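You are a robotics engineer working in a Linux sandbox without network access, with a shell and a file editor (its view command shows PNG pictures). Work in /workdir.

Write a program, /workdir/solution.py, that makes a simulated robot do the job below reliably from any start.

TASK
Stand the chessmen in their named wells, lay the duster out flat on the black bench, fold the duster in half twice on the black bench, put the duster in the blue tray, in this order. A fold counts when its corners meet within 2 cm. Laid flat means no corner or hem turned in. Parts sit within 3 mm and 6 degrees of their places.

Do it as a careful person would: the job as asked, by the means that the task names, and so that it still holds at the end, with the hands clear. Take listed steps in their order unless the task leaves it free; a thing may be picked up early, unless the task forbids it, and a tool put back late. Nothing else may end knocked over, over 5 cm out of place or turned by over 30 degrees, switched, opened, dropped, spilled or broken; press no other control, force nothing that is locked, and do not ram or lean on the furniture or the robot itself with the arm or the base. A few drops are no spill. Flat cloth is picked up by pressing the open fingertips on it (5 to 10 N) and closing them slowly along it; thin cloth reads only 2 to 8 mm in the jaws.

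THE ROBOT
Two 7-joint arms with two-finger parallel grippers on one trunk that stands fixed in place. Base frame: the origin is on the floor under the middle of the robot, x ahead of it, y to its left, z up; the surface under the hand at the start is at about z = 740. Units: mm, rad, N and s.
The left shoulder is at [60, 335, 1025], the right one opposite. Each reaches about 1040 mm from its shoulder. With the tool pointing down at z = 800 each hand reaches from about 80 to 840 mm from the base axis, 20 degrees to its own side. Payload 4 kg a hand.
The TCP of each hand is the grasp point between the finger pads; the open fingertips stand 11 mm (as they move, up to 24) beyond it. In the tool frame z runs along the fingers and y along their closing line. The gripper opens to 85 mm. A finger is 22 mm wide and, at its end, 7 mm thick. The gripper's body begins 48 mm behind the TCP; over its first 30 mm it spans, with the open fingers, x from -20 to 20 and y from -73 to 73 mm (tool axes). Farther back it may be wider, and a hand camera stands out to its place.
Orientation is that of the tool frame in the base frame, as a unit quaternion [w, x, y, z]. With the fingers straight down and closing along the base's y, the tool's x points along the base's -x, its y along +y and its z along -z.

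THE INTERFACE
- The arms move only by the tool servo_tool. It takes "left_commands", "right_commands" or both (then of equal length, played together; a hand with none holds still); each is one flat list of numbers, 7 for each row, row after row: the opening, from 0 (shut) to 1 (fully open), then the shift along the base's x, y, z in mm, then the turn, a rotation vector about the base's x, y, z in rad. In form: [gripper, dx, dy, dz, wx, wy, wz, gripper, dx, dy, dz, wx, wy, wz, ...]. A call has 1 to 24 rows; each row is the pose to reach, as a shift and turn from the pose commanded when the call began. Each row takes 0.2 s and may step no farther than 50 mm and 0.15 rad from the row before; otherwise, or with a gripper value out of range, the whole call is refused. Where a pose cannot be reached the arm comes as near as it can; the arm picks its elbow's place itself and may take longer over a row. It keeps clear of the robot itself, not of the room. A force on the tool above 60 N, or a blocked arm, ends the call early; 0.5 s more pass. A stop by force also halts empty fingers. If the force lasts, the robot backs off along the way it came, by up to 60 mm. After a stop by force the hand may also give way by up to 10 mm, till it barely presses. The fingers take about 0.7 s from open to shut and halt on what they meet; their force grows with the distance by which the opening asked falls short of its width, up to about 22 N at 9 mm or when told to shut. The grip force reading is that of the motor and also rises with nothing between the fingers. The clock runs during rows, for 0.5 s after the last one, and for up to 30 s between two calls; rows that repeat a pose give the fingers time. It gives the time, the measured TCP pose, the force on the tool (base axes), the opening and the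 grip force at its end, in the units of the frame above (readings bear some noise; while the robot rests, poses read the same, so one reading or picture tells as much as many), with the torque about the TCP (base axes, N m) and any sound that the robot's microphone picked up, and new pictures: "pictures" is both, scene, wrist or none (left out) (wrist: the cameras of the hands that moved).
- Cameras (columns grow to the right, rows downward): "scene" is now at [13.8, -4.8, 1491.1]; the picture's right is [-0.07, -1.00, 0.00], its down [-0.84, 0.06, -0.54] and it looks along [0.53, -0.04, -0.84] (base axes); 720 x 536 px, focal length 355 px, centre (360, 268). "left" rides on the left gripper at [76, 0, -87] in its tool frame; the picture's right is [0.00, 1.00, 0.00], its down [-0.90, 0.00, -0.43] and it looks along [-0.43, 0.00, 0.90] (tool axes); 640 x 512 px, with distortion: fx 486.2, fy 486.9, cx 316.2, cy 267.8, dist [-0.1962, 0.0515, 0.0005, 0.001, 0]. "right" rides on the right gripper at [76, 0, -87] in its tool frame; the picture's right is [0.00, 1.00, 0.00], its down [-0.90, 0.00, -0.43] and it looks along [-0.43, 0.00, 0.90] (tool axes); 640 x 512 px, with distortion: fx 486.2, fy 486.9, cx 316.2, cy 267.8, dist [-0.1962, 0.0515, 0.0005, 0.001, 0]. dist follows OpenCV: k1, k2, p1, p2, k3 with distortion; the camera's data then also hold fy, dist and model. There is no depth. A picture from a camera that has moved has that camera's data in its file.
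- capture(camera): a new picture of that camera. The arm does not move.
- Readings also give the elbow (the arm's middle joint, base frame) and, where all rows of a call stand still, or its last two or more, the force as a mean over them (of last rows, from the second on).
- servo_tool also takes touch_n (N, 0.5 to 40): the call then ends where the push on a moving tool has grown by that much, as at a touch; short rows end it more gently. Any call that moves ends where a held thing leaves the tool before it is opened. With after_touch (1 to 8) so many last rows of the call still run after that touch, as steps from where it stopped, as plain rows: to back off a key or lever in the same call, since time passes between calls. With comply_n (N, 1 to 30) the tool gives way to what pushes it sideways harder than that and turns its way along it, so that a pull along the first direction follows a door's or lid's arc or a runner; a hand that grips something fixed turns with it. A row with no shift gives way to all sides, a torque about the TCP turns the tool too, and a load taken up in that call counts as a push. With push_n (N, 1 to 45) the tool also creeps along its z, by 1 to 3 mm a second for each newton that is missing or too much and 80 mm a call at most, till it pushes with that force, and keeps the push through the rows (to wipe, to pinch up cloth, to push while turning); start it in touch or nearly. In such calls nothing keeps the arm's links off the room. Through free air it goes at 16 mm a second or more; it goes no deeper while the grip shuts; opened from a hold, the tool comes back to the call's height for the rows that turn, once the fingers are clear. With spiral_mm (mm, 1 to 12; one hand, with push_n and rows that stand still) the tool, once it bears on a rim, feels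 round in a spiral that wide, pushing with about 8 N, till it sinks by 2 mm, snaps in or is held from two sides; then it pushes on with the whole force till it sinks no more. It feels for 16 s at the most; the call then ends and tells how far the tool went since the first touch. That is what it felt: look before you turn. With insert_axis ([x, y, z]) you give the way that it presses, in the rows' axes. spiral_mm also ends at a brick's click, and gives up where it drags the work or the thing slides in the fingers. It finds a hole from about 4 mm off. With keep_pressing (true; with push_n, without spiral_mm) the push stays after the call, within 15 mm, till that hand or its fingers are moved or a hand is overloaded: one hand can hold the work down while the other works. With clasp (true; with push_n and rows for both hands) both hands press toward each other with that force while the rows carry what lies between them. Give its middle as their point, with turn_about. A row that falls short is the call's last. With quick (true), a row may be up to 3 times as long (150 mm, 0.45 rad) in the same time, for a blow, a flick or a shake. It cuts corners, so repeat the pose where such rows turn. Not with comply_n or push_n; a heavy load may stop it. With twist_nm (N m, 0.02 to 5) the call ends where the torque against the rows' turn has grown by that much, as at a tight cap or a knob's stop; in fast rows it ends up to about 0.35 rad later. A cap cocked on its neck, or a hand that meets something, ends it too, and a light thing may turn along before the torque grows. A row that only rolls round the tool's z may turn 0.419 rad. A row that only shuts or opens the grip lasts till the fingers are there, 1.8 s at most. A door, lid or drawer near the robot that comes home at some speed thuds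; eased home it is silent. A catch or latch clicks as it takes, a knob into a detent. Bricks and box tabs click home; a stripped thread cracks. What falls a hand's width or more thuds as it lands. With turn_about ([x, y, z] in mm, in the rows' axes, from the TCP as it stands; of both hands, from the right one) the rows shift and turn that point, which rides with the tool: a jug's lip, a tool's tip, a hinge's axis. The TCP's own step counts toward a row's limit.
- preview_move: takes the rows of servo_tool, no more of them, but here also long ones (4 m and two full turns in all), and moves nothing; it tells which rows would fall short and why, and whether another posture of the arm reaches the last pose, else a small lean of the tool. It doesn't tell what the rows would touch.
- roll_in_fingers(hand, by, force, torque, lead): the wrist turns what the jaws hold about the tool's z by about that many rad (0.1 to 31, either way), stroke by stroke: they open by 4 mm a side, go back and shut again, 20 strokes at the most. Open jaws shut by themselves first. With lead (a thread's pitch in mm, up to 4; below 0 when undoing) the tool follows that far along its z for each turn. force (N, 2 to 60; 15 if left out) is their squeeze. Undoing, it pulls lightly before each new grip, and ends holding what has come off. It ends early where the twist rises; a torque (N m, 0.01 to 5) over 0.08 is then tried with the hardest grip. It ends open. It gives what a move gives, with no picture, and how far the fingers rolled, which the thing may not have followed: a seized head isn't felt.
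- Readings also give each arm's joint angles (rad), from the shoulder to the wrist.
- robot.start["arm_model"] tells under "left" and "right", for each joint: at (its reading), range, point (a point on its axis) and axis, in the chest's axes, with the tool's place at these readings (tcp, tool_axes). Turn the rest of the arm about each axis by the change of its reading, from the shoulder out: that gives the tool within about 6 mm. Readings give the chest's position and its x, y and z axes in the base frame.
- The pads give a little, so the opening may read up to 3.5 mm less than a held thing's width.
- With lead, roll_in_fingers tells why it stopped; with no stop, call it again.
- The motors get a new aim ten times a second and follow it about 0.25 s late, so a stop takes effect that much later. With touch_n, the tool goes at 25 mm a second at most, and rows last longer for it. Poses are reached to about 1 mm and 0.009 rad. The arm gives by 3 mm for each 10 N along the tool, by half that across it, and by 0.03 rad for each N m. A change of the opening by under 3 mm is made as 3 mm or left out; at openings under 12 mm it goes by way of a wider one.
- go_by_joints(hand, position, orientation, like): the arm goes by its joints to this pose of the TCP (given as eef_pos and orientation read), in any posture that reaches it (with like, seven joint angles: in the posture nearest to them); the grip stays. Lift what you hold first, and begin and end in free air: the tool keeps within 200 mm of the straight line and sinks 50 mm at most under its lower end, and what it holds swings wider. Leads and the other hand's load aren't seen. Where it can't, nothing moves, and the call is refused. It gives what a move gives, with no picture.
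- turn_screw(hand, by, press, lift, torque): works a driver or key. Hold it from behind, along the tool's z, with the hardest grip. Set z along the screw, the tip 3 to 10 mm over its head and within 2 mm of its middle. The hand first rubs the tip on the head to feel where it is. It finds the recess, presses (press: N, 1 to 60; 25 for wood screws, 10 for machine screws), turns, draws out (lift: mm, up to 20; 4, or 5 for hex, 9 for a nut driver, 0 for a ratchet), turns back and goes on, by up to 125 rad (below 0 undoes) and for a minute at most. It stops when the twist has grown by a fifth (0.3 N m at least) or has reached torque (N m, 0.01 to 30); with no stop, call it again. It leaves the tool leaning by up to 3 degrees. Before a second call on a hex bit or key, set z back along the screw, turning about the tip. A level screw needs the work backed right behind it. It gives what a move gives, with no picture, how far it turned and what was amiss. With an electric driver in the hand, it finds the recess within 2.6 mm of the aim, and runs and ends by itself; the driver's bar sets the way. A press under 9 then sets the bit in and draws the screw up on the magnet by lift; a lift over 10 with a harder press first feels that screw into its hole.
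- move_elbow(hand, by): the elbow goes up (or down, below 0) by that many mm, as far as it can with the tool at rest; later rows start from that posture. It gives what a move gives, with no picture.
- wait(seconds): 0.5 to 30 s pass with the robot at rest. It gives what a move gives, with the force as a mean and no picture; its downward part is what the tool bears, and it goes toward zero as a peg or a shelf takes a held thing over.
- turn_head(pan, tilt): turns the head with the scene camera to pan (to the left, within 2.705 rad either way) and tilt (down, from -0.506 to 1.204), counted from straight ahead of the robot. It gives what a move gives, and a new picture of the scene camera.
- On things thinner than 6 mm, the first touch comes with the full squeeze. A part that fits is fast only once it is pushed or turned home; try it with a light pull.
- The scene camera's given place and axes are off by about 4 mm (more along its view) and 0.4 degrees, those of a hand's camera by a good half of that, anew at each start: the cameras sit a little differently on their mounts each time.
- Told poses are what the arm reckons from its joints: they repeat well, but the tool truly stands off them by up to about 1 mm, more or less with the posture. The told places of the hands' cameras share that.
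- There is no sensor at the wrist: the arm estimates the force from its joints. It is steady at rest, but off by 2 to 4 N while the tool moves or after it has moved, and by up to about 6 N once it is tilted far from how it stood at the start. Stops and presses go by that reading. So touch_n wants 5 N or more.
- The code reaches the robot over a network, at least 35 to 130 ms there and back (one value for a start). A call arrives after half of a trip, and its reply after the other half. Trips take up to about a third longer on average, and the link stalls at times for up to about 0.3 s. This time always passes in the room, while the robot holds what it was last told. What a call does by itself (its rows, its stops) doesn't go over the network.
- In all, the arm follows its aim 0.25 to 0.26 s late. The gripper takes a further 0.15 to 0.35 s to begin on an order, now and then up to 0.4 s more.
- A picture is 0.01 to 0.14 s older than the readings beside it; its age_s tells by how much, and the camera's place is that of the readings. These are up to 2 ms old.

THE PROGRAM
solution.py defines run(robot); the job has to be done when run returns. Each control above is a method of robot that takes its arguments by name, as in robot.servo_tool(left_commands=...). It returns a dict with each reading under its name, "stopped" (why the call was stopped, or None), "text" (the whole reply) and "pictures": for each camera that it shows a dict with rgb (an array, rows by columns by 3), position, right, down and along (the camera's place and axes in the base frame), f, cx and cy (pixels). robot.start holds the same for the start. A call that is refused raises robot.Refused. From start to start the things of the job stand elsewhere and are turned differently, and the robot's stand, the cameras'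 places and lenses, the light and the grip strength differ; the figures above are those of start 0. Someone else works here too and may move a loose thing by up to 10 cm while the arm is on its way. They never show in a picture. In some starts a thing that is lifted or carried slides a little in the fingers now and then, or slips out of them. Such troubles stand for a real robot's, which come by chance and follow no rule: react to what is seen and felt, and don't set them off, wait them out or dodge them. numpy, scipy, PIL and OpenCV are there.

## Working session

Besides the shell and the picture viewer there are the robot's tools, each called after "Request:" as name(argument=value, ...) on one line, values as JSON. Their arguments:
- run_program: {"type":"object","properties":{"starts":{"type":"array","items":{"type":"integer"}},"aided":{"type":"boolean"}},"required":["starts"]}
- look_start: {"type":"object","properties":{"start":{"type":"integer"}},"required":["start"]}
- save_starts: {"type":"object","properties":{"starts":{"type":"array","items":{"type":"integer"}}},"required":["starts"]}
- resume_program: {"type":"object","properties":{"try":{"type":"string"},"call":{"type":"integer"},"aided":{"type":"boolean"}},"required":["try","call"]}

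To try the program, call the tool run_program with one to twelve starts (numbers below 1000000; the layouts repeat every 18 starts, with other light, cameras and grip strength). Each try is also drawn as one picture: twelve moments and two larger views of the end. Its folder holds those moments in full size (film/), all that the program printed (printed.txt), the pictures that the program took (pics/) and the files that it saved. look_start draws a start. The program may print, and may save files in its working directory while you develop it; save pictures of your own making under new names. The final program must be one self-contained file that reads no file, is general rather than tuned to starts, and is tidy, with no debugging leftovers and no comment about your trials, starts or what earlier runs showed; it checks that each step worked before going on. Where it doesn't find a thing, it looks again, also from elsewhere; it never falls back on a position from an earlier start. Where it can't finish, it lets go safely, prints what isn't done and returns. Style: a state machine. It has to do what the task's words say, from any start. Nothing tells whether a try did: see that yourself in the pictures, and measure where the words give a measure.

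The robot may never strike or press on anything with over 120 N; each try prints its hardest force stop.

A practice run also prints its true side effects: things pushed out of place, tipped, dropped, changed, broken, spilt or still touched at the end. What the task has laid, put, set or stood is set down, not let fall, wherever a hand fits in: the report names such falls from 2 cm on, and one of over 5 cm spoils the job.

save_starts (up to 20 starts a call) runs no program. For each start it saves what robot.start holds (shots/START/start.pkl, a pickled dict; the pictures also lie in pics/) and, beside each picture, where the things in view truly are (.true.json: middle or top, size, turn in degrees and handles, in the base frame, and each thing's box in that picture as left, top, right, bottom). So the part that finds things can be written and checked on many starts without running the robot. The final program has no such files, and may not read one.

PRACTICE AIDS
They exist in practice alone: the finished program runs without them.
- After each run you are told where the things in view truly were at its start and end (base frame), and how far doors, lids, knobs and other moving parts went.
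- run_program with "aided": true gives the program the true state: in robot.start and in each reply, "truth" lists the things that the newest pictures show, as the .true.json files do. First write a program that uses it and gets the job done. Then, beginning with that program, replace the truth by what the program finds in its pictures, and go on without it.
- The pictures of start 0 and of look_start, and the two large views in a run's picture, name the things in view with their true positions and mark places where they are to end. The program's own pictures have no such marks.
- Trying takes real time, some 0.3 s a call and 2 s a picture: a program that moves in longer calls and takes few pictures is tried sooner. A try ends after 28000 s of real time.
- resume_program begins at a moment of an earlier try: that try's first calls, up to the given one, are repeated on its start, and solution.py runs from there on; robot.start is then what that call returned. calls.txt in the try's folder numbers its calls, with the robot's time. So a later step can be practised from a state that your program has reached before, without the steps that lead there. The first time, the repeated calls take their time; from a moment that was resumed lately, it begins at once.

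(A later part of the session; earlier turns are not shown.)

```bash
cd /workdir && wc -l src/*.py && cat src/m_clothjob.py
```

```text
    77 src/a_head.py
   207 src/b_arm.py
    63 src/c_view.py
   102 src/d_colour.py
   234 src/e_chess.py
   199 src/f_stand.py
   123 src/g_hand.py
   226 src/h_duster.py
   172 src/j_workplace.py
   448 src/k_chessjob.py
   748 src/m_clothjob.py
   100 src/z_job.py
  2699 total


# ---------------------------------------------------------------- handling the duster

PRESS = 7.0
SCAN_HEIGHT, SCAN_RADIUS = 440.0, 95.0
CAMERA_TILT = 0.445
UPRIGHT = np.zeros(3)
TRAY_STANCES = ((0.9, 340), (2.4, 300), (3.9, 340), (5.4, 270))


class Hold:
    """Where and how a hand pinches the duster."""

    def __init__(self, arm, place, body, opening, pleat=None, step=0.0):
        self.arm, self.place, self.opening = arm, np.array(place, float), opening
        self.body = body          # the way from the fingers into the cloth
        self.pleat = body if pleat is None else pleat
        self.yaw = bearing(self.pleat)
        self.turn = 0.0           # how far the hand turns before it lets go
        self.step = step          # how much higher the inner finger stands, where the outer one is on the bench

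    def pose(self, rise=0.0):
        """The hand over the hold; far out it leans, in the way that keeps both fingertips level."""
        for lean in (0, 0.1, -0.1, 0.2, -0.2, 0.3, -0.3):
            frame = turn(at_height(-left_of(self.body) * self.step / self.opening, 0)) @ tool_frame(self.yaw, lean)
            position = at_height(self.place, BENCH_Z + 11 * abs(lean) + self.step)
            position -= fingertip_reach(self.opening) * frame[:, 2]
            if np.linalg.norm(position + 110 * UP - WRIST_TO_TCP * frame[:, 2] - self.arm.shoulder) < 712:
                break
        return position + rise * UP, frame

    def leaning(self, tip, lean, opening=0.0):
        """The hand with its fingertips at `tip`, the fingers swung toward the cloth's body."""
        frame = turn(at_height(-lean * left_of(self.body), 0)) @ tool_frame(self.yaw)
        return tip - fingertip_reach(opening) * frame[:, 2], frame

    def giving_way(self, middle):
        """The shift during the pinch that keeps the inner finger as far from `middle` as it was."""
        if self.step:
            return self.body * self.opening / 2
        toward = unit(middle - self.place)
        room = max(np.linalg.norm(middle - self.place) - 62, 0)
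        return toward * min(abs(toward @ left_of(self.pleat)) * self.opening / 2, room)

    def spreading(self, frame, forward, outward):
        """Steps (opening, shift) in which the jaws open and move on, so that the cloth stays taut."""
        ways = np.array([forward, outward])
        shares = np.abs(ways @ frame[:2, 1])
        steps = [(opening, shares * opening / 2) for opening in np.linspace(14, self.opening, 4)]
        steps += [(self.opening, shares * self.opening / 2 + further) for further in ((7, 2), (14, 4), (21, 6))]
        return [(opening, at_height(gone @ ways, 0)) for opening, gone in steps]


def fingertip_pose(arm, tip, frame):
    """The shut hand's pose with its fingertips at `tip`, leaning from `frame` only as far as reach demands."""
    axis = np.cross(-UP, at_height(unit(tip[:2] - arm.shoulder[:2]), 0))
    for swing in itertools.chain([0], *((a, -a) for a in np.radians(np.arange(2, 62, 2)))):
        leaning = turn(swing * axis) @ frame
        position = tip - fingertip_reach(0) * leaning[:, 2] + 11 * abs(leaning[2, 0]) * UP
        if 280 < np.linalg.norm(position - WRIST_TO_TCP * leaning[:, 2] - arm.shoulder) < 695:
            break
    return position, leaning


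class Carry:
    """One hold, or two (left, right) that are moved like the ends of a bar.

    A station is the bar's middle, the fingertips' height over the bench, the share of the
    bar's swing and of the hands' turns that is done, and the hands' lean.
    """

    def __init__(self, holds, swing=0.0):
        self.holds, self.swing = holds, swing
        self.arms = [hold.arm for hold in holds]
        self.width = np.linalg.norm(holds[0].place - holds[-1].place)

    @property
    def middle(self):
        return (self.holds[0].place + self.holds[-1].place) / 2

    def bar(self, share=1.0):
        return heading(bearing(self.holds[0].place - self.holds[-1].place) + share * self.swing)

    def end(self, hold):
        return 0 if len(self.holds) == 1 else 1 if hold is self.holds[0] else -1

    def poses(self, hold, stations):
        half = self.end(hold) * self.width / 2
        return [fingertip_pose(hold.arm, at_height(middle + half * self.bar(share), BENCH_Z + rise),
                               turn(lean) @ tool_frame(hold.yaw + share * hold.turn))
                for middle, rise, share, lean in stations]

    def ways(self, stations):
        return {hold.arm: self.poses(hold, stations) for hold in self.holds}

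    def follow_hands(self):
        """Takes the holds' places, and the width between them, from where the fingertips are."""
        for hold in self.holds:
            hold.place = hold.arm.fingertips[:2]
        self.width = np.linalg.norm(self.holds[0].place - self.holds[-1].place)

    def rising(self, goal, rise):
        """Stations that lift what is held and bring it over a place."""
        return [(self.middle + gone * (goal - self.middle), 30 + climbed * (rise - 30), gone, UPRIGHT)
                for climbed, gone in ((0.5, 0), (0.8, 0.15), (0.95, 0.4), (1, 0.7), (1, 1))]


def middle_of(places):
    return (places.min(0) + places.max(0)) / 2


def find_front_edge(view):
    """The x of the bench's front edge: its lit top begins behind its shaded face."""
    plan = Plan((170, -240), (450, 240), 2.0)
    shade = np.log(np.median(plan.of(view, view.rgb[..., 2]), 1) + 5)
    return plan.points[ndimage.gaussian_filter1d(shade, 1.5, order=1).argmax(), 0, 0] + 8


class Handling(Workplace):
    """Ways to look at the duster, to pinch it, to carry it and to let it go."""

    def __init__(self, robot):
        super().__init__(robot)
        self.lane = self.shape = None

    def measure_tray(self, stances):
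        """Looks at the tray with the right hand's camera; returns the views that agree on it."""
        arm, views = self.right, []
        for view, _ in self.overviews((480, -250)):
            tray = search_tray(view)
            if tray:
                break
        else:
            raise Setback('the tray is not to be seen')
        self.tray, arm.grip = tray, FULL_OPENING
        for roll, distance in stances:
            yaws = bearing(tray.centre - arm.shoulder[:2]) + roll + np.array([0, 0.3, -0.3, 0.6, -0.6])
            poses = self.look_poses(arm, tray.place((0, 0)), distance, 0.2, yaws, lean=-0.2)
            if poses:
                self.travel(arm, *poses[0][1:])
                view = self.body.look('right')
                seen = PlateView(Tray, view, fingers_in(view, arm))
                found = seen.fit(search_tray(view) or tray, (14, 7, 4, 2, 1.5), free_height=3)
                flog('tray view',found.pose,found.support,len(seen.which)) #DBG
                if found.support > 0.6:
                    if np.linalg.norm(found.centre - tray.centre) > 20:
                        views = []
                    self.tray = tray = found
                    views.append(seen)
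        return views

    def calibrate_on_tray(self):
        """Measures the tray from all round, and with it the right hand camera's mounting."""
        views = self.measure_tray(TRAY_STANCES)
        if len(views) < 3:
            raise Setback('the tray could not be measured')
        self.body.mount_errors['right'], self.tray, _ = calibrate_camera(views, self.tray)
        flog('tray',self.body.mount_errors['right'][:3],np.degrees(self.body.mount_errors['right'][3:])*10,self.tray.pose,'front',self.front) #DBG

    def choose_lane(self):
        """Finds a clear place for the flat duster, with a run-up behind it."""
        front = self.front
        square = Plan((-SIDE / 2, -SIDE / 2), (SIDE / 2 + 1, SIDE / 2 + 1), SIDE / 10).points.reshape(-1, 2)
        run_up = Plan((SIDE / 2, -SIDE / 2), (330, SIDE / 2 + 1), SIDE / 10).points.reshape(-1, 2)
        best = (np.inf, None)
        for pose in itertools.product(front + np.arange(176, 275, 14), np.arange(-250, 100, 7),
                                      np.radians([-15, -8, 0, 8])):
            lane = Plate(*pose)
            lying, swept = lane.place(square, BENCH_Z), lane.place(run_up, BENCH_Z)
            gaps = [self.tray.distance(lying).min() * 1.5, self.stand.distance(lying).min(),
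                    self.stand.distance(swept).min() + 15, (lying[:, 0].min() - front) * 1.5,
                    *(np.linalg.norm(lying[:, :2] - place, axis=1).min() - 30 for place in self.loose_places())]
            cost = np.sum(np.exp(-np.array(gaps) / 25)) + (abs(pose[1] + 40) + 4 * abs(pose[0] - 470)) / 2000 + abs(pose[2]) / 3
            if cost < best[0]:
                best = (cost, lane)
        self.lane = lane = best[1]
        lane.front, lane.back = (front - lane.centre[0]) - abs(np.tan(lane.yaw)) * SIDE / 2, 330.0
        if self.leaflet:
            local = lane.local(self.leaflet.points)
            lane.back = min([lane.back, *local[np.abs(local[:, 1]) < SIDE / 2 + 15, 0] - 20])
        flog('lane',lane.pose,np.degrees(lane.yaw),lane.front,lane.back,best[0]) #DBG

    def spot_duster(self):
        """Rough places on the duster, by the head camera."""
        for view, _ in self.overviews((480, -40)):
            for pixels in blobs(yellow_mask(view), 150):
                places = view.on_plane(pixels, BENCH_Z + 10)[:, :2]
                if BENCH_PLAN.holds(places.mean(0)):
                    return places
        raise Setback('the duster is not to be seen')

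    def stand_by(self, arm):
        """The pose where a hand waits, clear of the duster and of the other hand's view."""
        position = np.array([450.0, -70.0 + 450.0 * arm.side, 1000.0])
        return position, tool_frame(bearing(arm.shoulder - position), -0.2)

    def scan(self, centre):
        """Looks down on the duster from four places with a hand camera."""
        options = []
        for arm, yaw in itertools.product(self.body.arms, np.arange(24) * np.pi / 12):
            poses = []
            for corner in range(4):
                aside = at_height(SCAN_RADIUS * heading(yaw + np.pi / 4 + corner * np.pi / 2), 0)
                frame = turn(np.cross(UP, aside) / SCAN_HEIGHT) @ tool_frame(yaw + 0.12 * (corner - 1.5), -CAMERA_TILT)
                eye = at_height(centre + 38 * heading(yaw), BENCH_Z + SCAN_HEIGHT) + aside
                poses.append((eye - frame @ CAMERA_IN_TOOL, frame))
            cost = max(arm.strain(*pose) for pose in poses) + 0.05 * self.effort(arm, *poses[0])
            cost += 0.15 * abs(np.cos(2 * yaw))
            options.append((cost + 10 * (arm.name not in self.body.mount_errors), arm, poses))
        cost, arm, poses = min(options, key=lambda option: option[0])
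        other = self.body.other(arm)
        flog('scan by',arm.name,cost) #DBG
        arm.grip = FULL_OPENING
        away = other.path([self.stand_by(other)])
        self.body.play({arm: arm.path([(None, None)] * min(len(away) - 1, 3) + poses[:1]), other: away})
        other.straighten()
        self.shape = Shape(self.look_from(arm, poses), centre)
        arm.straighten()
        dump(self, centre) #DBG
        return self.shape

    def look_from(self, arm, poses):
        views, hidden = [], []
        for pose in poses:
            if np.linalg.norm(pose[0] - arm.position) > 5:
                arm.move(pose)
            views.append(self.body.look(arm.name))
            hidden.append(fingers_in(views[-1], arm))
        self.last_views=views,hidden #DBG
        return Stereo(views, hidden)

    def examine_at(self, centre):
        """Scans the duster where it should be, and looks for it afresh if it is not there."""
        try:
            if np.linalg.norm(self.scan(centre).centre - centre) > 70:
                self.scan(self.shape.centre)
        except Setback:
            self.scan(middle_of(self.spot_duster()))
        return self.shape

    def hand_risk(self, arm, poses, obstacles):
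        """How hard it is for an arm to pass through these poses; infinite if it cannot."""
        rolls = [arm.posture(*pose)[2] for pose in poses]
        strain = max(arm.strain(*pose) for pose in poses)
        if strain > 1.05 or np.abs(np.diff(rolls)).max() > 2:
            return np.inf
        gap = min(hand_clearance(*pose, 26, obstacles) for pose in poses)
        return np.inf if gap < 6 else 1.5 * strain ** 2 + 3 / gap

    def arrange(self, carry, stations, turns):
        """Gives each hand its best yaw and turn (cost, angle) for the stations; tells the cost."""
        obstacles, choices = self.obstacles(), []
        for hold, options in zip(carry.holds, turns):
            choices.append([])
            for hold.yaw in bearing(hold.pleat) + np.array([0, np.pi]):
                if hold.place[0] < self.front + 32 or hand_clearance(*hold.pose(), hold.opening, obstacles) < 7:
                    continue
                for cost, hold.turn in options:
                    poses = [hold.pose(), hold.pose(110), *carry.poses(hold, stations)]
                    cost += self.hand_risk(hold.arm, poses, obstacles)
                    if cost < np.inf:
                        choices[-1].append((cost, hold.yaw, hold.turn, poses))
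                        break
        best = (np.inf, ())
        for choice in itertools.product(*choices):
            cost = sum(option[0] for option in choice)
            if len(choice) > 1 and cost < best[0]:
                gap = min(self.body.gap_between(dict(zip(carry.arms, pair)))
                          for pair in zip(choice[0][3], choice[1][3]))
                cost += np.inf if gap < 104 else max(150 - gap, 0) / 30
            best = min(best, (cost, choice), key=lambda option: option[0])
        for hold, (_, yaw, angle, _) in zip(carry.holds, best[1]):
            hold.yaw, hold.turn = yaw, angle
        return best[0]

    def glide(self, ways, step=30.0):
        """Moves the hands in step through their waypoints (position, frame)."""
        paths = {arm: [(arm.grip, arm.position, arm.frame)] for arm in ways}
        for goals in zip(*ways.values()):
            legs = [(path, goal - path[-1][1], rotvec_of(frame @ path[-1][2].T))
                    for path, (goal, frame) in zip(paths.values(), goals)]
            count = int(np.ceil(max(max(np.linalg.norm(shift) / step, np.linalg.norm(rotvec) / 0.13, 1)
                                    for _, shift, rotvec in legs)))
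            for path, shift, rotvec in legs:
                grip, position, frame = path[-1]
                path += [(grip, position + t * shift, turn(t * rotvec) @ frame)
                         for t in np.arange(1, count + 1) / count]
        self.body.play({arm: path[1:] for arm, path in paths.items()}, tolerance=12)
< truncated lines 304-525 >
...SIDE ** 2)) * (2 - a.is_tip - b.is_tip) - length / 45
        elif a.is_tip and b.is_tip and not shape.joined(b, a):
            facing = min(a.inward @ along, -b.inward @ along)
            cost += 4 - min(length, SIDE) / 70 + 20 * max(facing - 0.8, 0) + 8 * (length > SIDE + 12)
        elif not (a.is_tip or b.is_tip) and any(shape.joined(a, c) and shape.joined(c, b) for c in corners):
            cost += 10 - length / 70
        else:
            return np.inf
        if shape.area > 0.7 * SIDE ** 2:
            as_before = abs(along @ self.lane.axes[:, 1]) > 0.7 and shape.area < self.last_area + 0.02 * SIDE ** 2
            cost += shape.folds_facing(along) / 40 + 6 * as_before
        return cost

    def laying(self, trail, length):
        """Stations that drag the hanging duster down onto the lane, or in over the bench's front edge."""
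        lane = self.lane
        if trail > 0:
            end = max(SIDE / 2 + 18 - length, lane.front + 95)
            start = min(end + length + 145, lane.back)
            profile = [(start, length + 45), (start - 10, length - 10), (start - 110, length - 75),
                       (end + 100, 45), (end - 12, 22), (end, 4)]
        else:
            edge = lane.front
            end = np.clip(edge + length + 25, SIDE / 2 - 62, max(650 - lane.centre[0], SIDE / 2 - 62))
            profile = [(edge - 35, length + 45), (edge - 35, 100), (edge + 30, 45), (end - 50, 28),
                       (end + 12, 22), (end, 4)]
        return [(lane.place((along, 0), BENCH_Z)[:2], rise, 1, UPRIGHT) for along, rise in profile]

    def plan_spread(self, spots, arms, trail=None):
        """Cost, carry and stations for hanging the duster by one or two spots and laying it out."""
        a, b = spots[0], spots[-1]
        hems = [a.hems[1], b.hems[0]] if self.shape.joined(a, b) else [None, None]
        holds = sorted(map(self.hold_at, arms, spots, hems), key=lambda hold: -hold.arm.side)
        carry, (forward, across) = Carry(holds), self.lane.axes.T
        if len(holds) > 1:
            carry.swing = wrap(bearing(across) - bearing(carry.bar(0)))
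            ahead = -left_of(carry.bar(0))
            sides = [hold.body @ ahead for hold in holds]
            trail = np.sign(sum(sides) + 0.004 * (self.shape.centre - carry.middle) @ ahead)
            tips = {arm: spot.is_tip for arm, spot in zip(arms, spots)}
            goals = [forward * (np.sign(side) if abs(side) > 0.3 else trail) - across * hold.arm.side * tips[hold.arm]
                     for hold, side in zip(holds, sides)]
            angles = [carry.swing if hems[0] is not None else wrap(bearing(goal) - hold.yaw)
                      for goal, hold in zip(goals, holds)]
        else:
            angles = [wrap(bearing(forward * trail) - holds[0].yaw)]
        turns = [[(2 * abs(angle) * (1 - share), angle * share) for share in (1, 0.75, 0.5, 0.25)] for angle in angles]
        by_corners = len(spots) > 1 and all(spot.is_tip and spot.doubt < 6 for spot in spots)
        length = 255 if by_corners else 310 if len(spots) > 1 else 350
        rising = carry.rising(self.lane.place((120 if trail > 0 else -100, 0), BENCH_Z)[:2], length + 70)
        laying = self.laying(trail, length)
        return self.arrange(carry, rising + laying, turns) + 0.8 * (trail > 0), carry, rising, laying

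    def best_spread(self):
        tips, best = self.shape.tips()[:7], (np.inf,)
        corners = [tip for tip in tips if tip.doubt < 4]
        options = [(14 + min(tip.doubt, 3.5 + 0.3 * tip.doubt) + 15 * max(self.shape.area / SIDE ** 2 - 0.45, 0) - 1.5 * trail,
                    [tip], [arm], trail) for tip in tips[:4] for arm in self.body.arms for trail in (-1, 1)]
        for a, b in itertools.permutations(tips + self.shape.hems(), 2):
            cost = self.pair_cost(a, b, corners)
            options += [(cost, [a, b], arms, None) for arms in (self.body.arms, self.body.arms[::-1])
                        if cost < np.inf and arms[0].side * unit(a.place - b.place) @ self.lane.axes[:, 1] > -0.45]
        options = [(cost + self.whim(), *option) for cost, *option in options]
        for count, (cost, *option) in enumerate(sorted(options, key=lambda option: option[0])):
            if cost + 1 >= best[0]:
                break
            if count > 60 and len(option[0]) > 1 and not all(spot.is_tip for spot in option[0]) and count % 5:
                continue
            extra, *plan = self.plan_spread(*option)
            if cost + extra < best[0]:
                best = (cost + extra, *plan)
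                self.note=''.join('c' if p.is_tip else 'h' for p in option[0])+('-' if plan[2][0][0][0]<plan[2][-1][0][0] else '+'); self.note=self.note.upper() if self.shape.joined(option[0][0],option[0][-1]) else self.note; said=(cost,extra,self.note,*[(p.place.round().tolist(),round(p.doubt,1)) for p in option[0]]) #DBG
        if best[0] < np.inf: flog(' spread',*said) #DBG
        return best[1:]

    def spread(self):
        """Hangs the duster by the best spots that show, and drags it out over the lane."""
        plan, self.last_area = self.best_spread(), self.shape.area
        if not plan:
            return self.move_duster
        carry, rising, laying = plan
        self.pick_up(carry)
        self.glide(carry.ways(rising), 40)
        self.check_grip(carry)
        if len(carry.holds) > 1:
            self.stretch(carry, 300)
            self.glide(carry.ways(rising[-1:]))
        self.shake(carry)
        forward = unit(laying[-1][0] - laying[0][0])
        self.glide(carry.ways(self.fit_in(carry, laying, forward)), 28)
        self.unpinch(carry, forward)
        self.note+=f'{carry.width:.0f}' #DBG
        return self.laid(self.lane.centre)

    def crowding(self, middle, travel, half):
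        """High if a cloth of these half sizes, lying here, would be near the stand, the tray or the edge."""
        points = Plate(*middle, bearing(travel)).place(edge_model(np.array(half), 0)[0], BENCH_Z)
        gaps = [self.tray.distance(points).min(), self.stand.distance(points).min(), points[:, 0].min() - self.front]
        return 8 * np.sum(np.exp(-np.array(gaps) / 14))

    def plan_hanging(self, holds, length, end, travel, lean, floor=0.0):
        """Cost, carry and stations for hanging the duster by a crease and laying it down behind the hands."""
        carry, axis = Carry(holds), at_height(lean * left_of(travel), 0)
        carry.swing = wrap(bearing(left_of(travel)) - bearing(holds[0].pleat), np.pi)
        top, layers = length + 30 + 6 * floor, 4 if self.creases else 2
        profile = [(length + 64, top - floor, 0), (length + 32, length - 10 + 3 * floor, 0.1),
                   (length - 38, length - 62 + floor, 0.5), (28, 26 + layers, 0.9), (0, 7 + layers, 1)]
        laying = [(end - back * travel, floor + rise, 1, share * axis) for back, rise, share in profile]
        over = carry.middle - 50 * (floor > 0) * travel
        rising = [(carry.middle, 70, 0, UPRIGHT), (over, top, 0, UPRIGHT)]
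        rising += [(over + gone * (laying[0][0] - over), top, gone, UPRIGHT) for gone in (0.5, 1)]
        leaving = [(end + ahead * travel, floor + rise, 1, axis)
                   for ahead, rise in (((25, 22), (40, 55)) if floor else ((32, 14), (46, 50)))]
        cost = self.arrange(carry, rising + laying + leaving, [[(0, carry.swing)]] * 2)
        if cost < np.inf:
            twist = max(abs(frame[2, 0]) for hold in holds for _, frame in carry.poses(hold, laying))
            cost += 0.5 * abs(carry.swing) + 2 * (0.5 - lean) + 14 * max(twist - 0.3, 0)
        return cost, carry, rising, laying, leaving

    def best_hanging(self, options):
        """The way of travel and the plan that cost least; an option is a cost and plan_hanging's arguments."""
        best = (np.inf,)
        for extra, *option in sorted(options, key=lambda option: option[0]):
            if extra + 0.5 < best[0]:
                cost, *plan = self.plan_hanging(*option)
                cost += extra + self.whim()
                if cost < best[0]:
                    best = (cost, option[3], *plan)
                    said=(cost,extra,len(option[0]),option[2],round(np.degrees(bearing(option[3]))),option[4],round(np.degrees(plan[0].swing))) #DBG
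        if best[0] == np.inf:
            raise Setback('the hands cannot take the duster where it lies')
        flog(' hang',*said) #DBG
        return best[1:]

    def hang_and_lay(self, carry, rising, laying, leaving, opening):
        """Lifts the held crease, lays the duster down behind it, and slips the fingers off forward."""
        self.glide(carry.ways(rising), 25)
        SNAP(self,'hang') #DBG
        self.check_grip(carry)
        self.glide(carry.ways(laying), 20)
        for arm in carry.arms:
            arm.grip = opening
        self.body.servo({arm: [[opening / FULL_OPENING, 0, 0, 0, 0, 0, 0]] * 2 for arm in carry.arms})
        self.glide(carry.ways(leaving), 14)
        self.glide(carry.ways([(leaving[-1][0], 170, 1, UPRIGHT)]), 40)

    def fold_options(self, holds, ways, half, length):
        """Options for laying the folded duster, of these half sizes, on or near the lane."""
        options = []
        for (extra, angle), shift, lean in itertools.product(ways, [(0, 0), (40, 0), (0, 50), (40, 50)], (0.5, 0.3, 0.1)):
            goal, travel = self.lane.centre + shift, heading(np.radians(angle))
            extra += self.crowding(goal, travel, half) + self.crowding(goal - 65 * travel, travel, half) / 2
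            extra += np.linalg.norm(goal - (500, -20)) / 150
            options.append((extra, holds, length, goal + (length - SIDE / 4) * travel, travel, lean))
        return options

    def side_middles(self):
        corners = self.shape.corners()
        return (corners + np.roll(corners, -1, 0)) / 2

    def first_fold(self):
        """Pinches the middles of two opposite hems, lifts them, and lays the two halves down together."""
        middles, options = self.side_middles(), []
        ways = [(0, -90), (0, 90), (0.5, -105), (0.5, 75), (0.5, -75), (0.5, 105)]
        for ends in zip(middles, np.roll(middles, 2, 0)):
            if unit(ends[0] - ends[1])[1] > -0.3:
                holds = [Hold(arm, end + 17 * unit(other - end), unit(other - end), 44)
                         for arm, end, other in zip(self.body.arms, ends, ends[::-1])]
                options += self.fold_options(holds, ways, (SIDE / 4, SIDE / 2), 123)
        travel, carry, rising, laying, leaving = self.best_hanging(options)
        self.pick_up(carry)
        self.hang_and_lay(carry, rising, laying, leaving, 16)
        self.creases = [travel]
        return self.laid(laying[-1][0] - 50 * travel)

    def second_fold(self):
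        """A pinch at the open hems would take the upper layer only. So one hand pinches the first crease
        and lifts till both layers rise in a ridge, and the other hand takes that ridge by its far end."""
        middles = self.side_middles()
        k = np.argmax(middles @ self.creases[0])
        along, width = unit(middles[k - 2] - middles[k]), np.linalg.norm(middles[k - 2] - middles[k])
        arm = self.left if along[1] < 0 else self.right
        lifting = Hold(arm, middles[k] + 8 * along, along, 50)
        catching = Hold(self.body.other(arm), middles[k - 2] - 14 * along, -along, 76)
        holds = sorted((lifting, catching), key=lambda hold: -hold.arm.side)
        ways = [(0, 0), (0.5, -15), (0.5, 15), (2, 180), (2.5, 165)]
        travel, carry, rising, laying, leaving = self.best_hanging(self.fold_options(holds, ways, (SIDE / 4, SIDE / 4), 122))
        stances = [catching.leaning(at_height(lifting.place + ahead * along + aside * left_of(along), BENCH_Z + 155), 0.1)
                   for ahead, aside in ((184, -25), (184, 25), (146, 25), (146, -25))]
        self.hover([lifting, catching], [lifting.pose(110), stances[0]])
        self.take_up([lifting])
        self.glide({arm: [lifting.leaning(at_height(lifting.place, BENCH_Z + 100), 0.3)]}, 10)
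        span = self.catch_ridge(catching, arm.fingertips + 30 * UP, stances, width + 5)
        self.glide({hold.arm: [hold.leaning(at_height(lifting.place + ahead * along, BENCH_Z + 105), 0)]
                    for hold, ahead in ((lifting, 0), (catching, span - 6))}, 12)
        self.stretch(carry, span + 4)
        self.hang_and_lay(carry, rising[1:], laying, leaving, 24)
        self.creases = [self.creases[0], travel]
        return self.laid(laying[-1][0] - 50 * travel)

    def catch_ridge(self, hold, apex, stances, longest):
        """Straddles the end of the ridge just under its crest and grips it; tells how far from the apex."""
        arm, across = hold.arm, at_height(left_of(hold.body), 0)
        end = self.look_from(arm, stances).crest(apex, -hold.body, longest)
        dump_views(f'ridge{_N[0]:02d}.pkl',*self.last_views,apex=apex,along=-hold.body) #DBG
        aside = (end - apex) @ across
        end -= np.clip(aside, -16, 16) * across
        way = unit(end - apex)
        crest, down = end - 12 * way, unit(-UP + way[2] * way)
        flog('  crest',end-apex,'aside',aside) #DBG
        self.glide({arm: [hold.leaning(crest + depth * down, 0.3) for depth in (-25, 18)]}, 20)
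        arm.set_grip(14, 3)
        arm.set_grip(0)
        SNAP(self,'caught') #DBG
        if arm.opening < 1.4:
            raise Setback('the ridge could not be gripped')
        return np.linalg.norm(crest - apex) - 3

    def put_in_tray(self):
        """Scoops up the second crease, by both ends if both hands reach the tray, and lays the duster in."""
        corners, options = self.shape.corners(), []
        sides = np.roll(corners, -1, 0) - corners
        k = np.argmin([left_of(unit(side)) @ self.creases[1] for side in sides])
        along, middle = unit(sides[k]), corners[k] + sides[k] / 2 + 7 * left_of(unit(sides[k]))
        inward, half = left_of(along), max(np.linalg.norm(sides[k]) / 2 - 15, 57) * np.sign(along[1])
        to_hems = -22 * np.sign(along @ self.creases[0])
        square = self.tray.yaw + np.pi / 2 * round((bearing(-inward) - self.tray.yaw) / (np.pi / 2))
        for extra, arms, offsets in ((0, self.body.arms, (half, -half)), (5, [self.right], [to_hems]), (7, [self.left], [to_hems])):
            holds = [Hold(arm, middle + offset * along, inward, 34, along, step=4) for arm, offset in zip(arms, offsets)]
            for slant, lean, aside in itertools.product((0, -0.12), (0.5, 0.3, 0.1), (0, 12)):
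                travel = heading(square + slant)
                end = self.tray.centre + (0, aside) + 51 * travel - np.mean(offsets) * left_of(-travel)
                options.append((extra + 4 * abs(slant) + aside / 30, holds, 124, end, travel, lean, TRAY_FLOOR - BENCH_Z))
        travel, carry, rising, laying, leaving = self.best_hanging(options)
        self.pick_up(carry)
        self.hang_and_lay(carry, rising, laying, leaving, 24)
        self.creases[1] = travel
        return self.laid(self.tray.centre)
```

```bash
cd /workdir && cat src/a_head.py src/b_arm.py src/z_job.py
```

```text
"""Stand the chessmen in their wells, then lay out, fold and put away the duster.

Units are mm, rad and N, in the robot's base frame. The job is a state machine (class Job);
every state looks before it acts and checks its own result.
"""
import contextlib
import itertools

import cv2
import numpy as np
from scipy import ndimage
from scipy.optimize import least_squares, linear_sum_assignment
from scipy.spatial.transform import Rotation

UP = np.array([0.0, 0.0, 1.0])
BENCH_Z = 740.0


class Setback(Exception):
    """A step did not work; the state machine looks again and retries."""


# ---------------------------------------------------------------- geometry

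def unit(v):
    v = np.asarray(v, float)
    return v / max(np.linalg.norm(v), 1e-9)


def wrap(angle, period=2 * np.pi):
    return (angle + period / 2) % period - period / 2


def heading(angle):
    return np.array([np.cos(angle), np.sin(angle)])


def bearing(v):
    return float(np.arctan2(v[1], v[0]))


def left_of(v):
    return np.array([-v[1], v[0]])


def at_height(xy, z):
    """Points in the plane, lifted to height z."""
    xy = np.asarray(xy, float)[..., :2]
    return np.concatenate([xy, np.broadcast_to(z, xy.shape[:-1])[..., None]], -1)


def turn(rotvec):
    return Rotation.from_rotvec(rotvec).as_matrix()


def turn_z(angle):
    return turn([0.0, 0.0, angle])


def rotvec_of(matrix):
    return Rotation.from_matrix(matrix).as_rotvec()


TOOL_DOWN = np.diag([-1.0, 1.0, -1.0])


def tool_frame(yaw, lean=0.0):
    """Fingers down, the camera looking toward `yaw`; `lean` swings the fingers that way too."""
    return turn_z(yaw) @ TOOL_DOWN @ turn([0.0, -lean, 0.0])


def swing_and_yaw(frame):
    """Splits a tool frame into a swing away from straight down and a yaw."""
    axis = np.cross(-UP, frame[:, 2])
    swing = unit(axis) * np.arctan2(np.linalg.norm(axis), -frame[2, 2])
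    return swing, bearing(-(turn(-swing) @ frame)[:, 0])


# ---------------------------------------------------------------- arms

FULL_OPENING = 85.0
UPPER_ARM, FOREARM, WRIST_TO_TCP = 421.0, 314.4, 309.5
ROWS_PER_CALL = 20


def fingertip_reach(opening):
    """How far the fingertips stand beyond the TCP at this opening."""
    return np.interp(opening, [0, 20, 43, 65, 85], [24.0, 23.6, 21.6, 17.5, 11.0])


class Arm:
    """One arm: its readings, what it can reach, and straight paths for it."""

    def __init__(self, body, name):
        self.body, self.name = body, name
        self.side = 1 if name == 'left' else -1
        self.shoulder = np.array([60.0, 335.0 * self.side, 1025.0])
        self.grip = min(self.opening, FULL_OPENING)

    def reading(self, key):
        return np.array(self.body.readings[f'{self.name}_{key}'], float)

    @property
    def position(self):
        return self.reading('eef_pos')

    @property
    def frame(self):
        return Rotation.from_quat(np.roll(self.reading('orientation'), -1)).as_matrix()

    @property
    def opening(self):
        return float(self.reading('opening'))

    @property
    def fingertips(self):
        return self.position + fingertip_reach(self.opening) * self.frame[:, 2]

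    @property
    def roll(self):
        return np.pi - self.side * self.reading('joint angles')[6]

    def posture(self, position, frame):
        """With the elbow up: shoulder-to-wrist span, wrist bend, wrist roll (0..2 pi), and the
        upper arm's bearing and rise."""
        reach = np.asarray(position, float) - WRIST_TO_TCP * frame[:, 2] - self.shoulder
        span = np.linalg.norm(reach)
        cos_rise = (UPPER_ARM ** 2 + span ** 2 - FOREARM ** 2) / (2 * UPPER_ARM * span)
        rise = np.arccos(np.clip(cos_rise, -1, 1)) + np.arcsin(reach[2] / span)
        elbow = UPPER_ARM * np.append(np.cos(rise) * unit(reach[:2]), np.sin(rise))
        forearm = unit(reach - elbow)
        hinge = unit(np.cross(forearm, frame[:, 2]))
        bend = np.arccos(np.clip(forearm @ frame[:, 2], -1, 1))
        roll = np.arctan2(-hinge @ frame[:, 0], hinge @ frame[:, 1]) % (2 * np.pi)
        return span, bend, roll, bearing(reach), rise

    def can_reach(self, position, frame):
        span, bend, roll, _, _ = self.posture(position, frame)
        return 256 < span < 718 and 0.25 < bend < 1.95 and abs(roll - np.pi) < 2.85

    def strain(self, position, frame):
        """Zero for an easy pose, one at the limit of a joint; an upright upper arm adds a little."""
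        span, bend, roll, _, rise = self.posture(position, frame)
        return max(0, (span - 640) / 75, (330 - span) / 70, (bend - 1.6) / 0.35, (0.6 - bend) / 0.35,
                   (abs(roll - np.pi) - 1.9) / 0.8, min((rise - 1.25) / 0.35, 0.7))

    def high_elbow(self, position, frame):
        _, _, _, toward, rise = self.posture(position, frame)
        return self.shoulder + UPPER_ARM * np.append(np.cos(rise) * heading(toward), np.sin(rise))

    def links(self, position, frame):
        """Points along the arm and the hand, and at the camera, with the elbow up."""
        elbow = self.high_elbow(position, frame)
        wrist, steps = position - WRIST_TO_TCP * frame[:, 2], np.linspace(0, 1, 9)[:, None]
        bumps = position + np.array([(50, 0, -105), (45, 0, -160), (0, 25, -70), (0, -25, -70)]) @ frame.T
        return np.concatenate([elbow + 0.5 * steps[::2] * (self.shoulder - elbow), elbow + steps * (wrist - elbow),
                               wrist + 0.7 * steps * (position - wrist), bumps])

    def raise_elbow(self):
        """Swings the elbow up, out of the other arm's way, if it has drifted aside."""
        if np.linalg.norm(self.reading('elbow') - self.high_elbow(self.position, self.frame)) > 45:
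            before=self.reading('elbow') #DBG
            self.body.call('move_elbow', hand=self.name, by=150)
            flog('  elbow',self.name,before,self.reading('elbow'),self.high_elbow(self.position, self.frame)) #DBG

    def straighten(self):
        """Brings the elbow back up if the arm has wound itself into an odd posture."""
        joints = self.reading('joint angles')
        span, bend, roll, toward, rise = self.posture(self.position, self.frame)
        if max(abs(joints[0] + self.side * toward), abs(joints[2]), abs(joints[4])) > 1.3:
            elbow = np.arccos(np.clip((span ** 2 - UPPER_ARM ** 2 - FOREARM ** 2) / (2 * UPPER_ARM * FOREARM), -1, 1))
            like = [-self.side * toward, np.pi / 2 - rise, 0, elbow, 0, bend, self.side * (np.pi - roll)]
            flog('straighten',self.name,joints,np.array(like)) #DBG
            self.body.call('go_by_joints', hand=self.name, position=self.position.tolist(),
                           orientation=self.reading('orientation').tolist(), like=[float(q) for q in like])

    def path(self, waypoints, step=45.0, start=None):
        """Rows (grip, position, frame) through waypoints (position, frame), either may be None.

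        The wrist turns the way round that keeps its last joint in range.
        """
        position, frame, roll = self.position if start is None else start, self.frame, self.roll
        swing, yaw = swing_and_yaw(frame)
        toward = bearing(position - WRIST_TO_TCP * frame[:, 2] - self.reading('elbow'))
        rows = []
        for goal, goal_frame in waypoints:
            goal = position if goal is None else np.asarray(goal, float)
            keep_frame = goal_frame is None
            goal_frame = frame if keep_frame else goal_frame
            goal_swing, goal_yaw = swing_and_yaw(goal_frame)
            _, _, goal_roll, goal_toward, _ = self.posture(goal, goal_frame)
            expected = 0.0 if keep_frame else goal_roll - roll + wrap(goal_toward - toward)
            yaw_change = expected + wrap(goal_yaw - yaw - expected)
            swing_change = np.linalg.norm(goal_swing - swing)
            count = int(np.ceil(max(np.linalg.norm(goal - position) / step,
                                    (abs(yaw_change) + swing_change) / 0.14, 1)))
            for t in np.arange(1, count + 1) / count:
                between = turn(swing + t * (goal_swing - swing)) @ tool_frame(yaw + t * yaw_change)
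                rows.append((self.grip, position + t * (goal - position), between))
            roll += yaw_change - wrap(goal_toward - toward)
            position, frame, swing, yaw, toward = goal, goal_frame, goal_swing, goal_yaw, goal_toward
        return rows

    def move(self, *waypoints, step=45.0, grip=None):
        if grip is not None:
            self.grip = grip
        self.body.play({self: self.path(waypoints, step)})

    def shift(self, by, step=45.0, **options):
        """A straight move relative to the commanded pose. Tells whether it was stopped."""
        count = int(np.clip(np.ceil(np.linalg.norm(by) / step), 1, 24))
        rows = [[self.grip / FULL_OPENING, *np.multiply(by, (k + 1) / count), 0, 0, 0]
                for k in range(count)]
        return self.body.servo({self: rows}, **options)

    def set_grip(self, opening, rows=1, **options):
        steps = np.linspace(self.grip, opening, rows + 1)[1:]
        self.grip = opening
        self.body.servo({self: [[g / FULL_OPENING, 0, 0, 0, 0, 0, 0] for g in steps]}, **options)


class Body:
    """The robot: both arms, the head and the cameras."""

    def __init__(self, robot):
        self.robot = robot
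        self.readings = dict(robot.start)
        self.left, self.right = Arm(self, 'left'), Arm(self, 'right')
        self.arms = (self.left, self.right)
        self.mount_errors = {}

    def call(self, control, **arguments):
        try:
            reply = getattr(self.robot, control)(**arguments)
        except self.robot.Refused as refusal:
            raise Setback(f'{control} was refused: {refusal}') from refusal
        self.readings.update(reply)
        trace(self,control,arguments) #DBG
        return reply

    def servo(self, rows_by_arm, **options):
        commands = {f'{arm.name}_commands': [float(v) for row in rows for v in row]
                    for arm, rows in rows_by_arm.items()}
        return bool(self.call('servo_tool', **commands, **options)['stopped'])

    def play(self, paths, tolerance=8.0):
        """Plays the arms' paths together, and raises a Setback if one does not get there."""
        count = max(len(path) for path in paths.values())
        bases = {arm: (arm.position, arm.frame) for arm in paths}
        for first in range(0, count, ROWS_PER_CALL):
            rows = {arm: [] for arm in paths}
            for arm, path in paths.items():
                origin, origin_frame = bases[arm]
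                for k in range(first, min(first + ROWS_PER_CALL, count)):
                    grip, position, frame = path[min(k, len(path) - 1)]
                    rows[arm].append([grip / FULL_OPENING, *(position - origin),
                                      *rotvec_of(frame @ origin_frame.T)])
                arm.grip, bases[arm] = grip, (position, frame)
            stopped = self.servo(rows)
            for arm, (position, frame) in bases.items():
                if (np.linalg.norm(arm.position - position) > tolerance
                        or np.linalg.norm(rotvec_of(frame @ arm.frame.T)) > 0.08):
                    why = self.readings['stopped'] if stopped else 'out of reach'
                    flog('short',arm.name,arm.position,position,rotvec_of(frame @ arm.frame.T)*57,arm.reading('joint angles'),self.readings['stopped']) #DBG
                    raise Setback(f'the {arm.name} hand did not arrive: {why}')

    def other(self, arm):
        return self.left if arm is self.right else self.right

    def gap_between(self, poses):
        """How near the middle lines of the two arms come, given a pose for each."""
        left, right = (arm.links(*poses[arm]) for arm in self.arms)
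        return np.linalg.norm(left[:, None] - right, axis=2).min()

    def look(self, camera):
        picture = self.call('capture', camera=camera)['pictures'][camera]
        return View(picture, self.mount_errors.get(camera))

    def aim_head(self, point):
        """Turns the head toward a point and returns its view."""
        pan = bearing(point)
        tilt = min(np.arctan2(1490.0 - point[2], np.hypot(point[0], point[1])), 1.2)
        return View(self.call('turn_head', pan=pan, tilt=float(tilt))['pictures']['scene'])



# ---------------------------------------------------------------- the whole job

PATIENCE = 7  # setbacks in a row after which a part of the job is given up
MISREADINGS = (ValueError, IndexError, np.linalg.LinAlgError, cv2.error)


class Job(Chess, Cloth):
    """The state machine. A state is a method that returns the next state, or None at the end of its part."""

    def __init__(self, robot):
        super().__init__(robot)
        self.clearings = 0

    def prepare(self):
        """Finds the bench's edge and the things on it, and measures the tray."""
        self.park()
        self.front = find_front_edge(self.body.aim_head((480, -100, BENCH_Z)))
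        self.survey_bench()
        self.calibrate_on_tray()

    def clear_stand(self):
        """Takes the duster out of the way if it lies against the stand or keeps a chessman from being taken."""
        found = self.survey_bench()
        if self.heap is None or self.failures > 1:
            self.heap = None
            shape = self.examine_at(middle_of(self.spot_duster()))
            near = [np.linalg.norm(shape.outline - place, axis=1).min() < 60 for place in self.loose_places()]
            hinders = self.failures > 3 and (any(near) or len(self.men) < len(WELLS))
            flog('clear?',found and self.stand.distance(shape.outline).min(),near) #DBG
            if self.clearings < 3 and (not found or self.stand.distance(shape.outline).min() < 12 or hinders):
                self.move_duster()
                self.clearings += 1
                return self.clear_stand
            self.heap = shape.surface
            self.park(self.right)
        return self.look_closer(found)

    def recover(self):
        """Sets down whatever the hands hold and raises them."""
        if self.held and self.left.opening < 4:
            self.held = None
        try:
            if self.held:
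                self.put_aside()
            self.put_down()
        except Setback as setback:
            print(f'Letting go on the spot: {setback}.')
            self.let_go()
        for arm in self.body.arms:
            if arm.position[2] < BENCH_Z + 170:
                arm.shift((BENCH_Z + 175 - arm.position[2]) * UP, step=25)
            arm.straighten()

    def let_go(self):
        """Lowers each shut hand till it touches, and opens it."""
        for arm in self.body.arms:
            if arm.grip == 0 and arm.opening > 0.9:
                arm.shift((BENCH_Z + 5 - arm.fingertips[2]) * UP, step=5, touch_n=7)
                arm.set_grip(arm.opening + 20)
        self.held = None

    def work(self, first, most_states):
        """Runs the states from `first` on, and again after each setback. Tells whether they came to their end."""
        state, self.failures = first, 0
        for _ in range(most_states):
            try:
                flog('STATE',state.__name__,'t',self.body.readings['t'],'rt',_time.time()-_T0) #DBG
                state = state()
            except (Setback, *MISREADINGS) as setback:
                print(f'Setback in {state.__name__}: {setback}.')
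                setback_log(self,setback) #DBG
                state, self.failures = first, self.failures + 1
                with contextlib.suppress(Setback):
                    self.recover()
            if state is None or self.failures > PATIENCE:
                break
        with contextlib.suppress(Setback):
            self.recover()
        return state is None

    def run(self):
        chess_done = duster_done = False
        if self.work(self.prepare, 10):
            self.work(self.clear_stand, 150)
            duster_done = self.work(self.find_duster, 90)
            chess_done = self.work(self.survey, 50)
        with contextlib.suppress(Setback):
            self.park()
        if not chess_done:
            print(f'Not done: only {len(self.seated)} of the {len(WELLS)} chessmen are seen to stand in their wells.')
        if not duster_done:
            print('Not done: the duster does not lie in the tray, laid flat and folded twice.')
        if chess_done and duster_done:
            print('Done.')


def run(robot):
    Job(robot).run()
```

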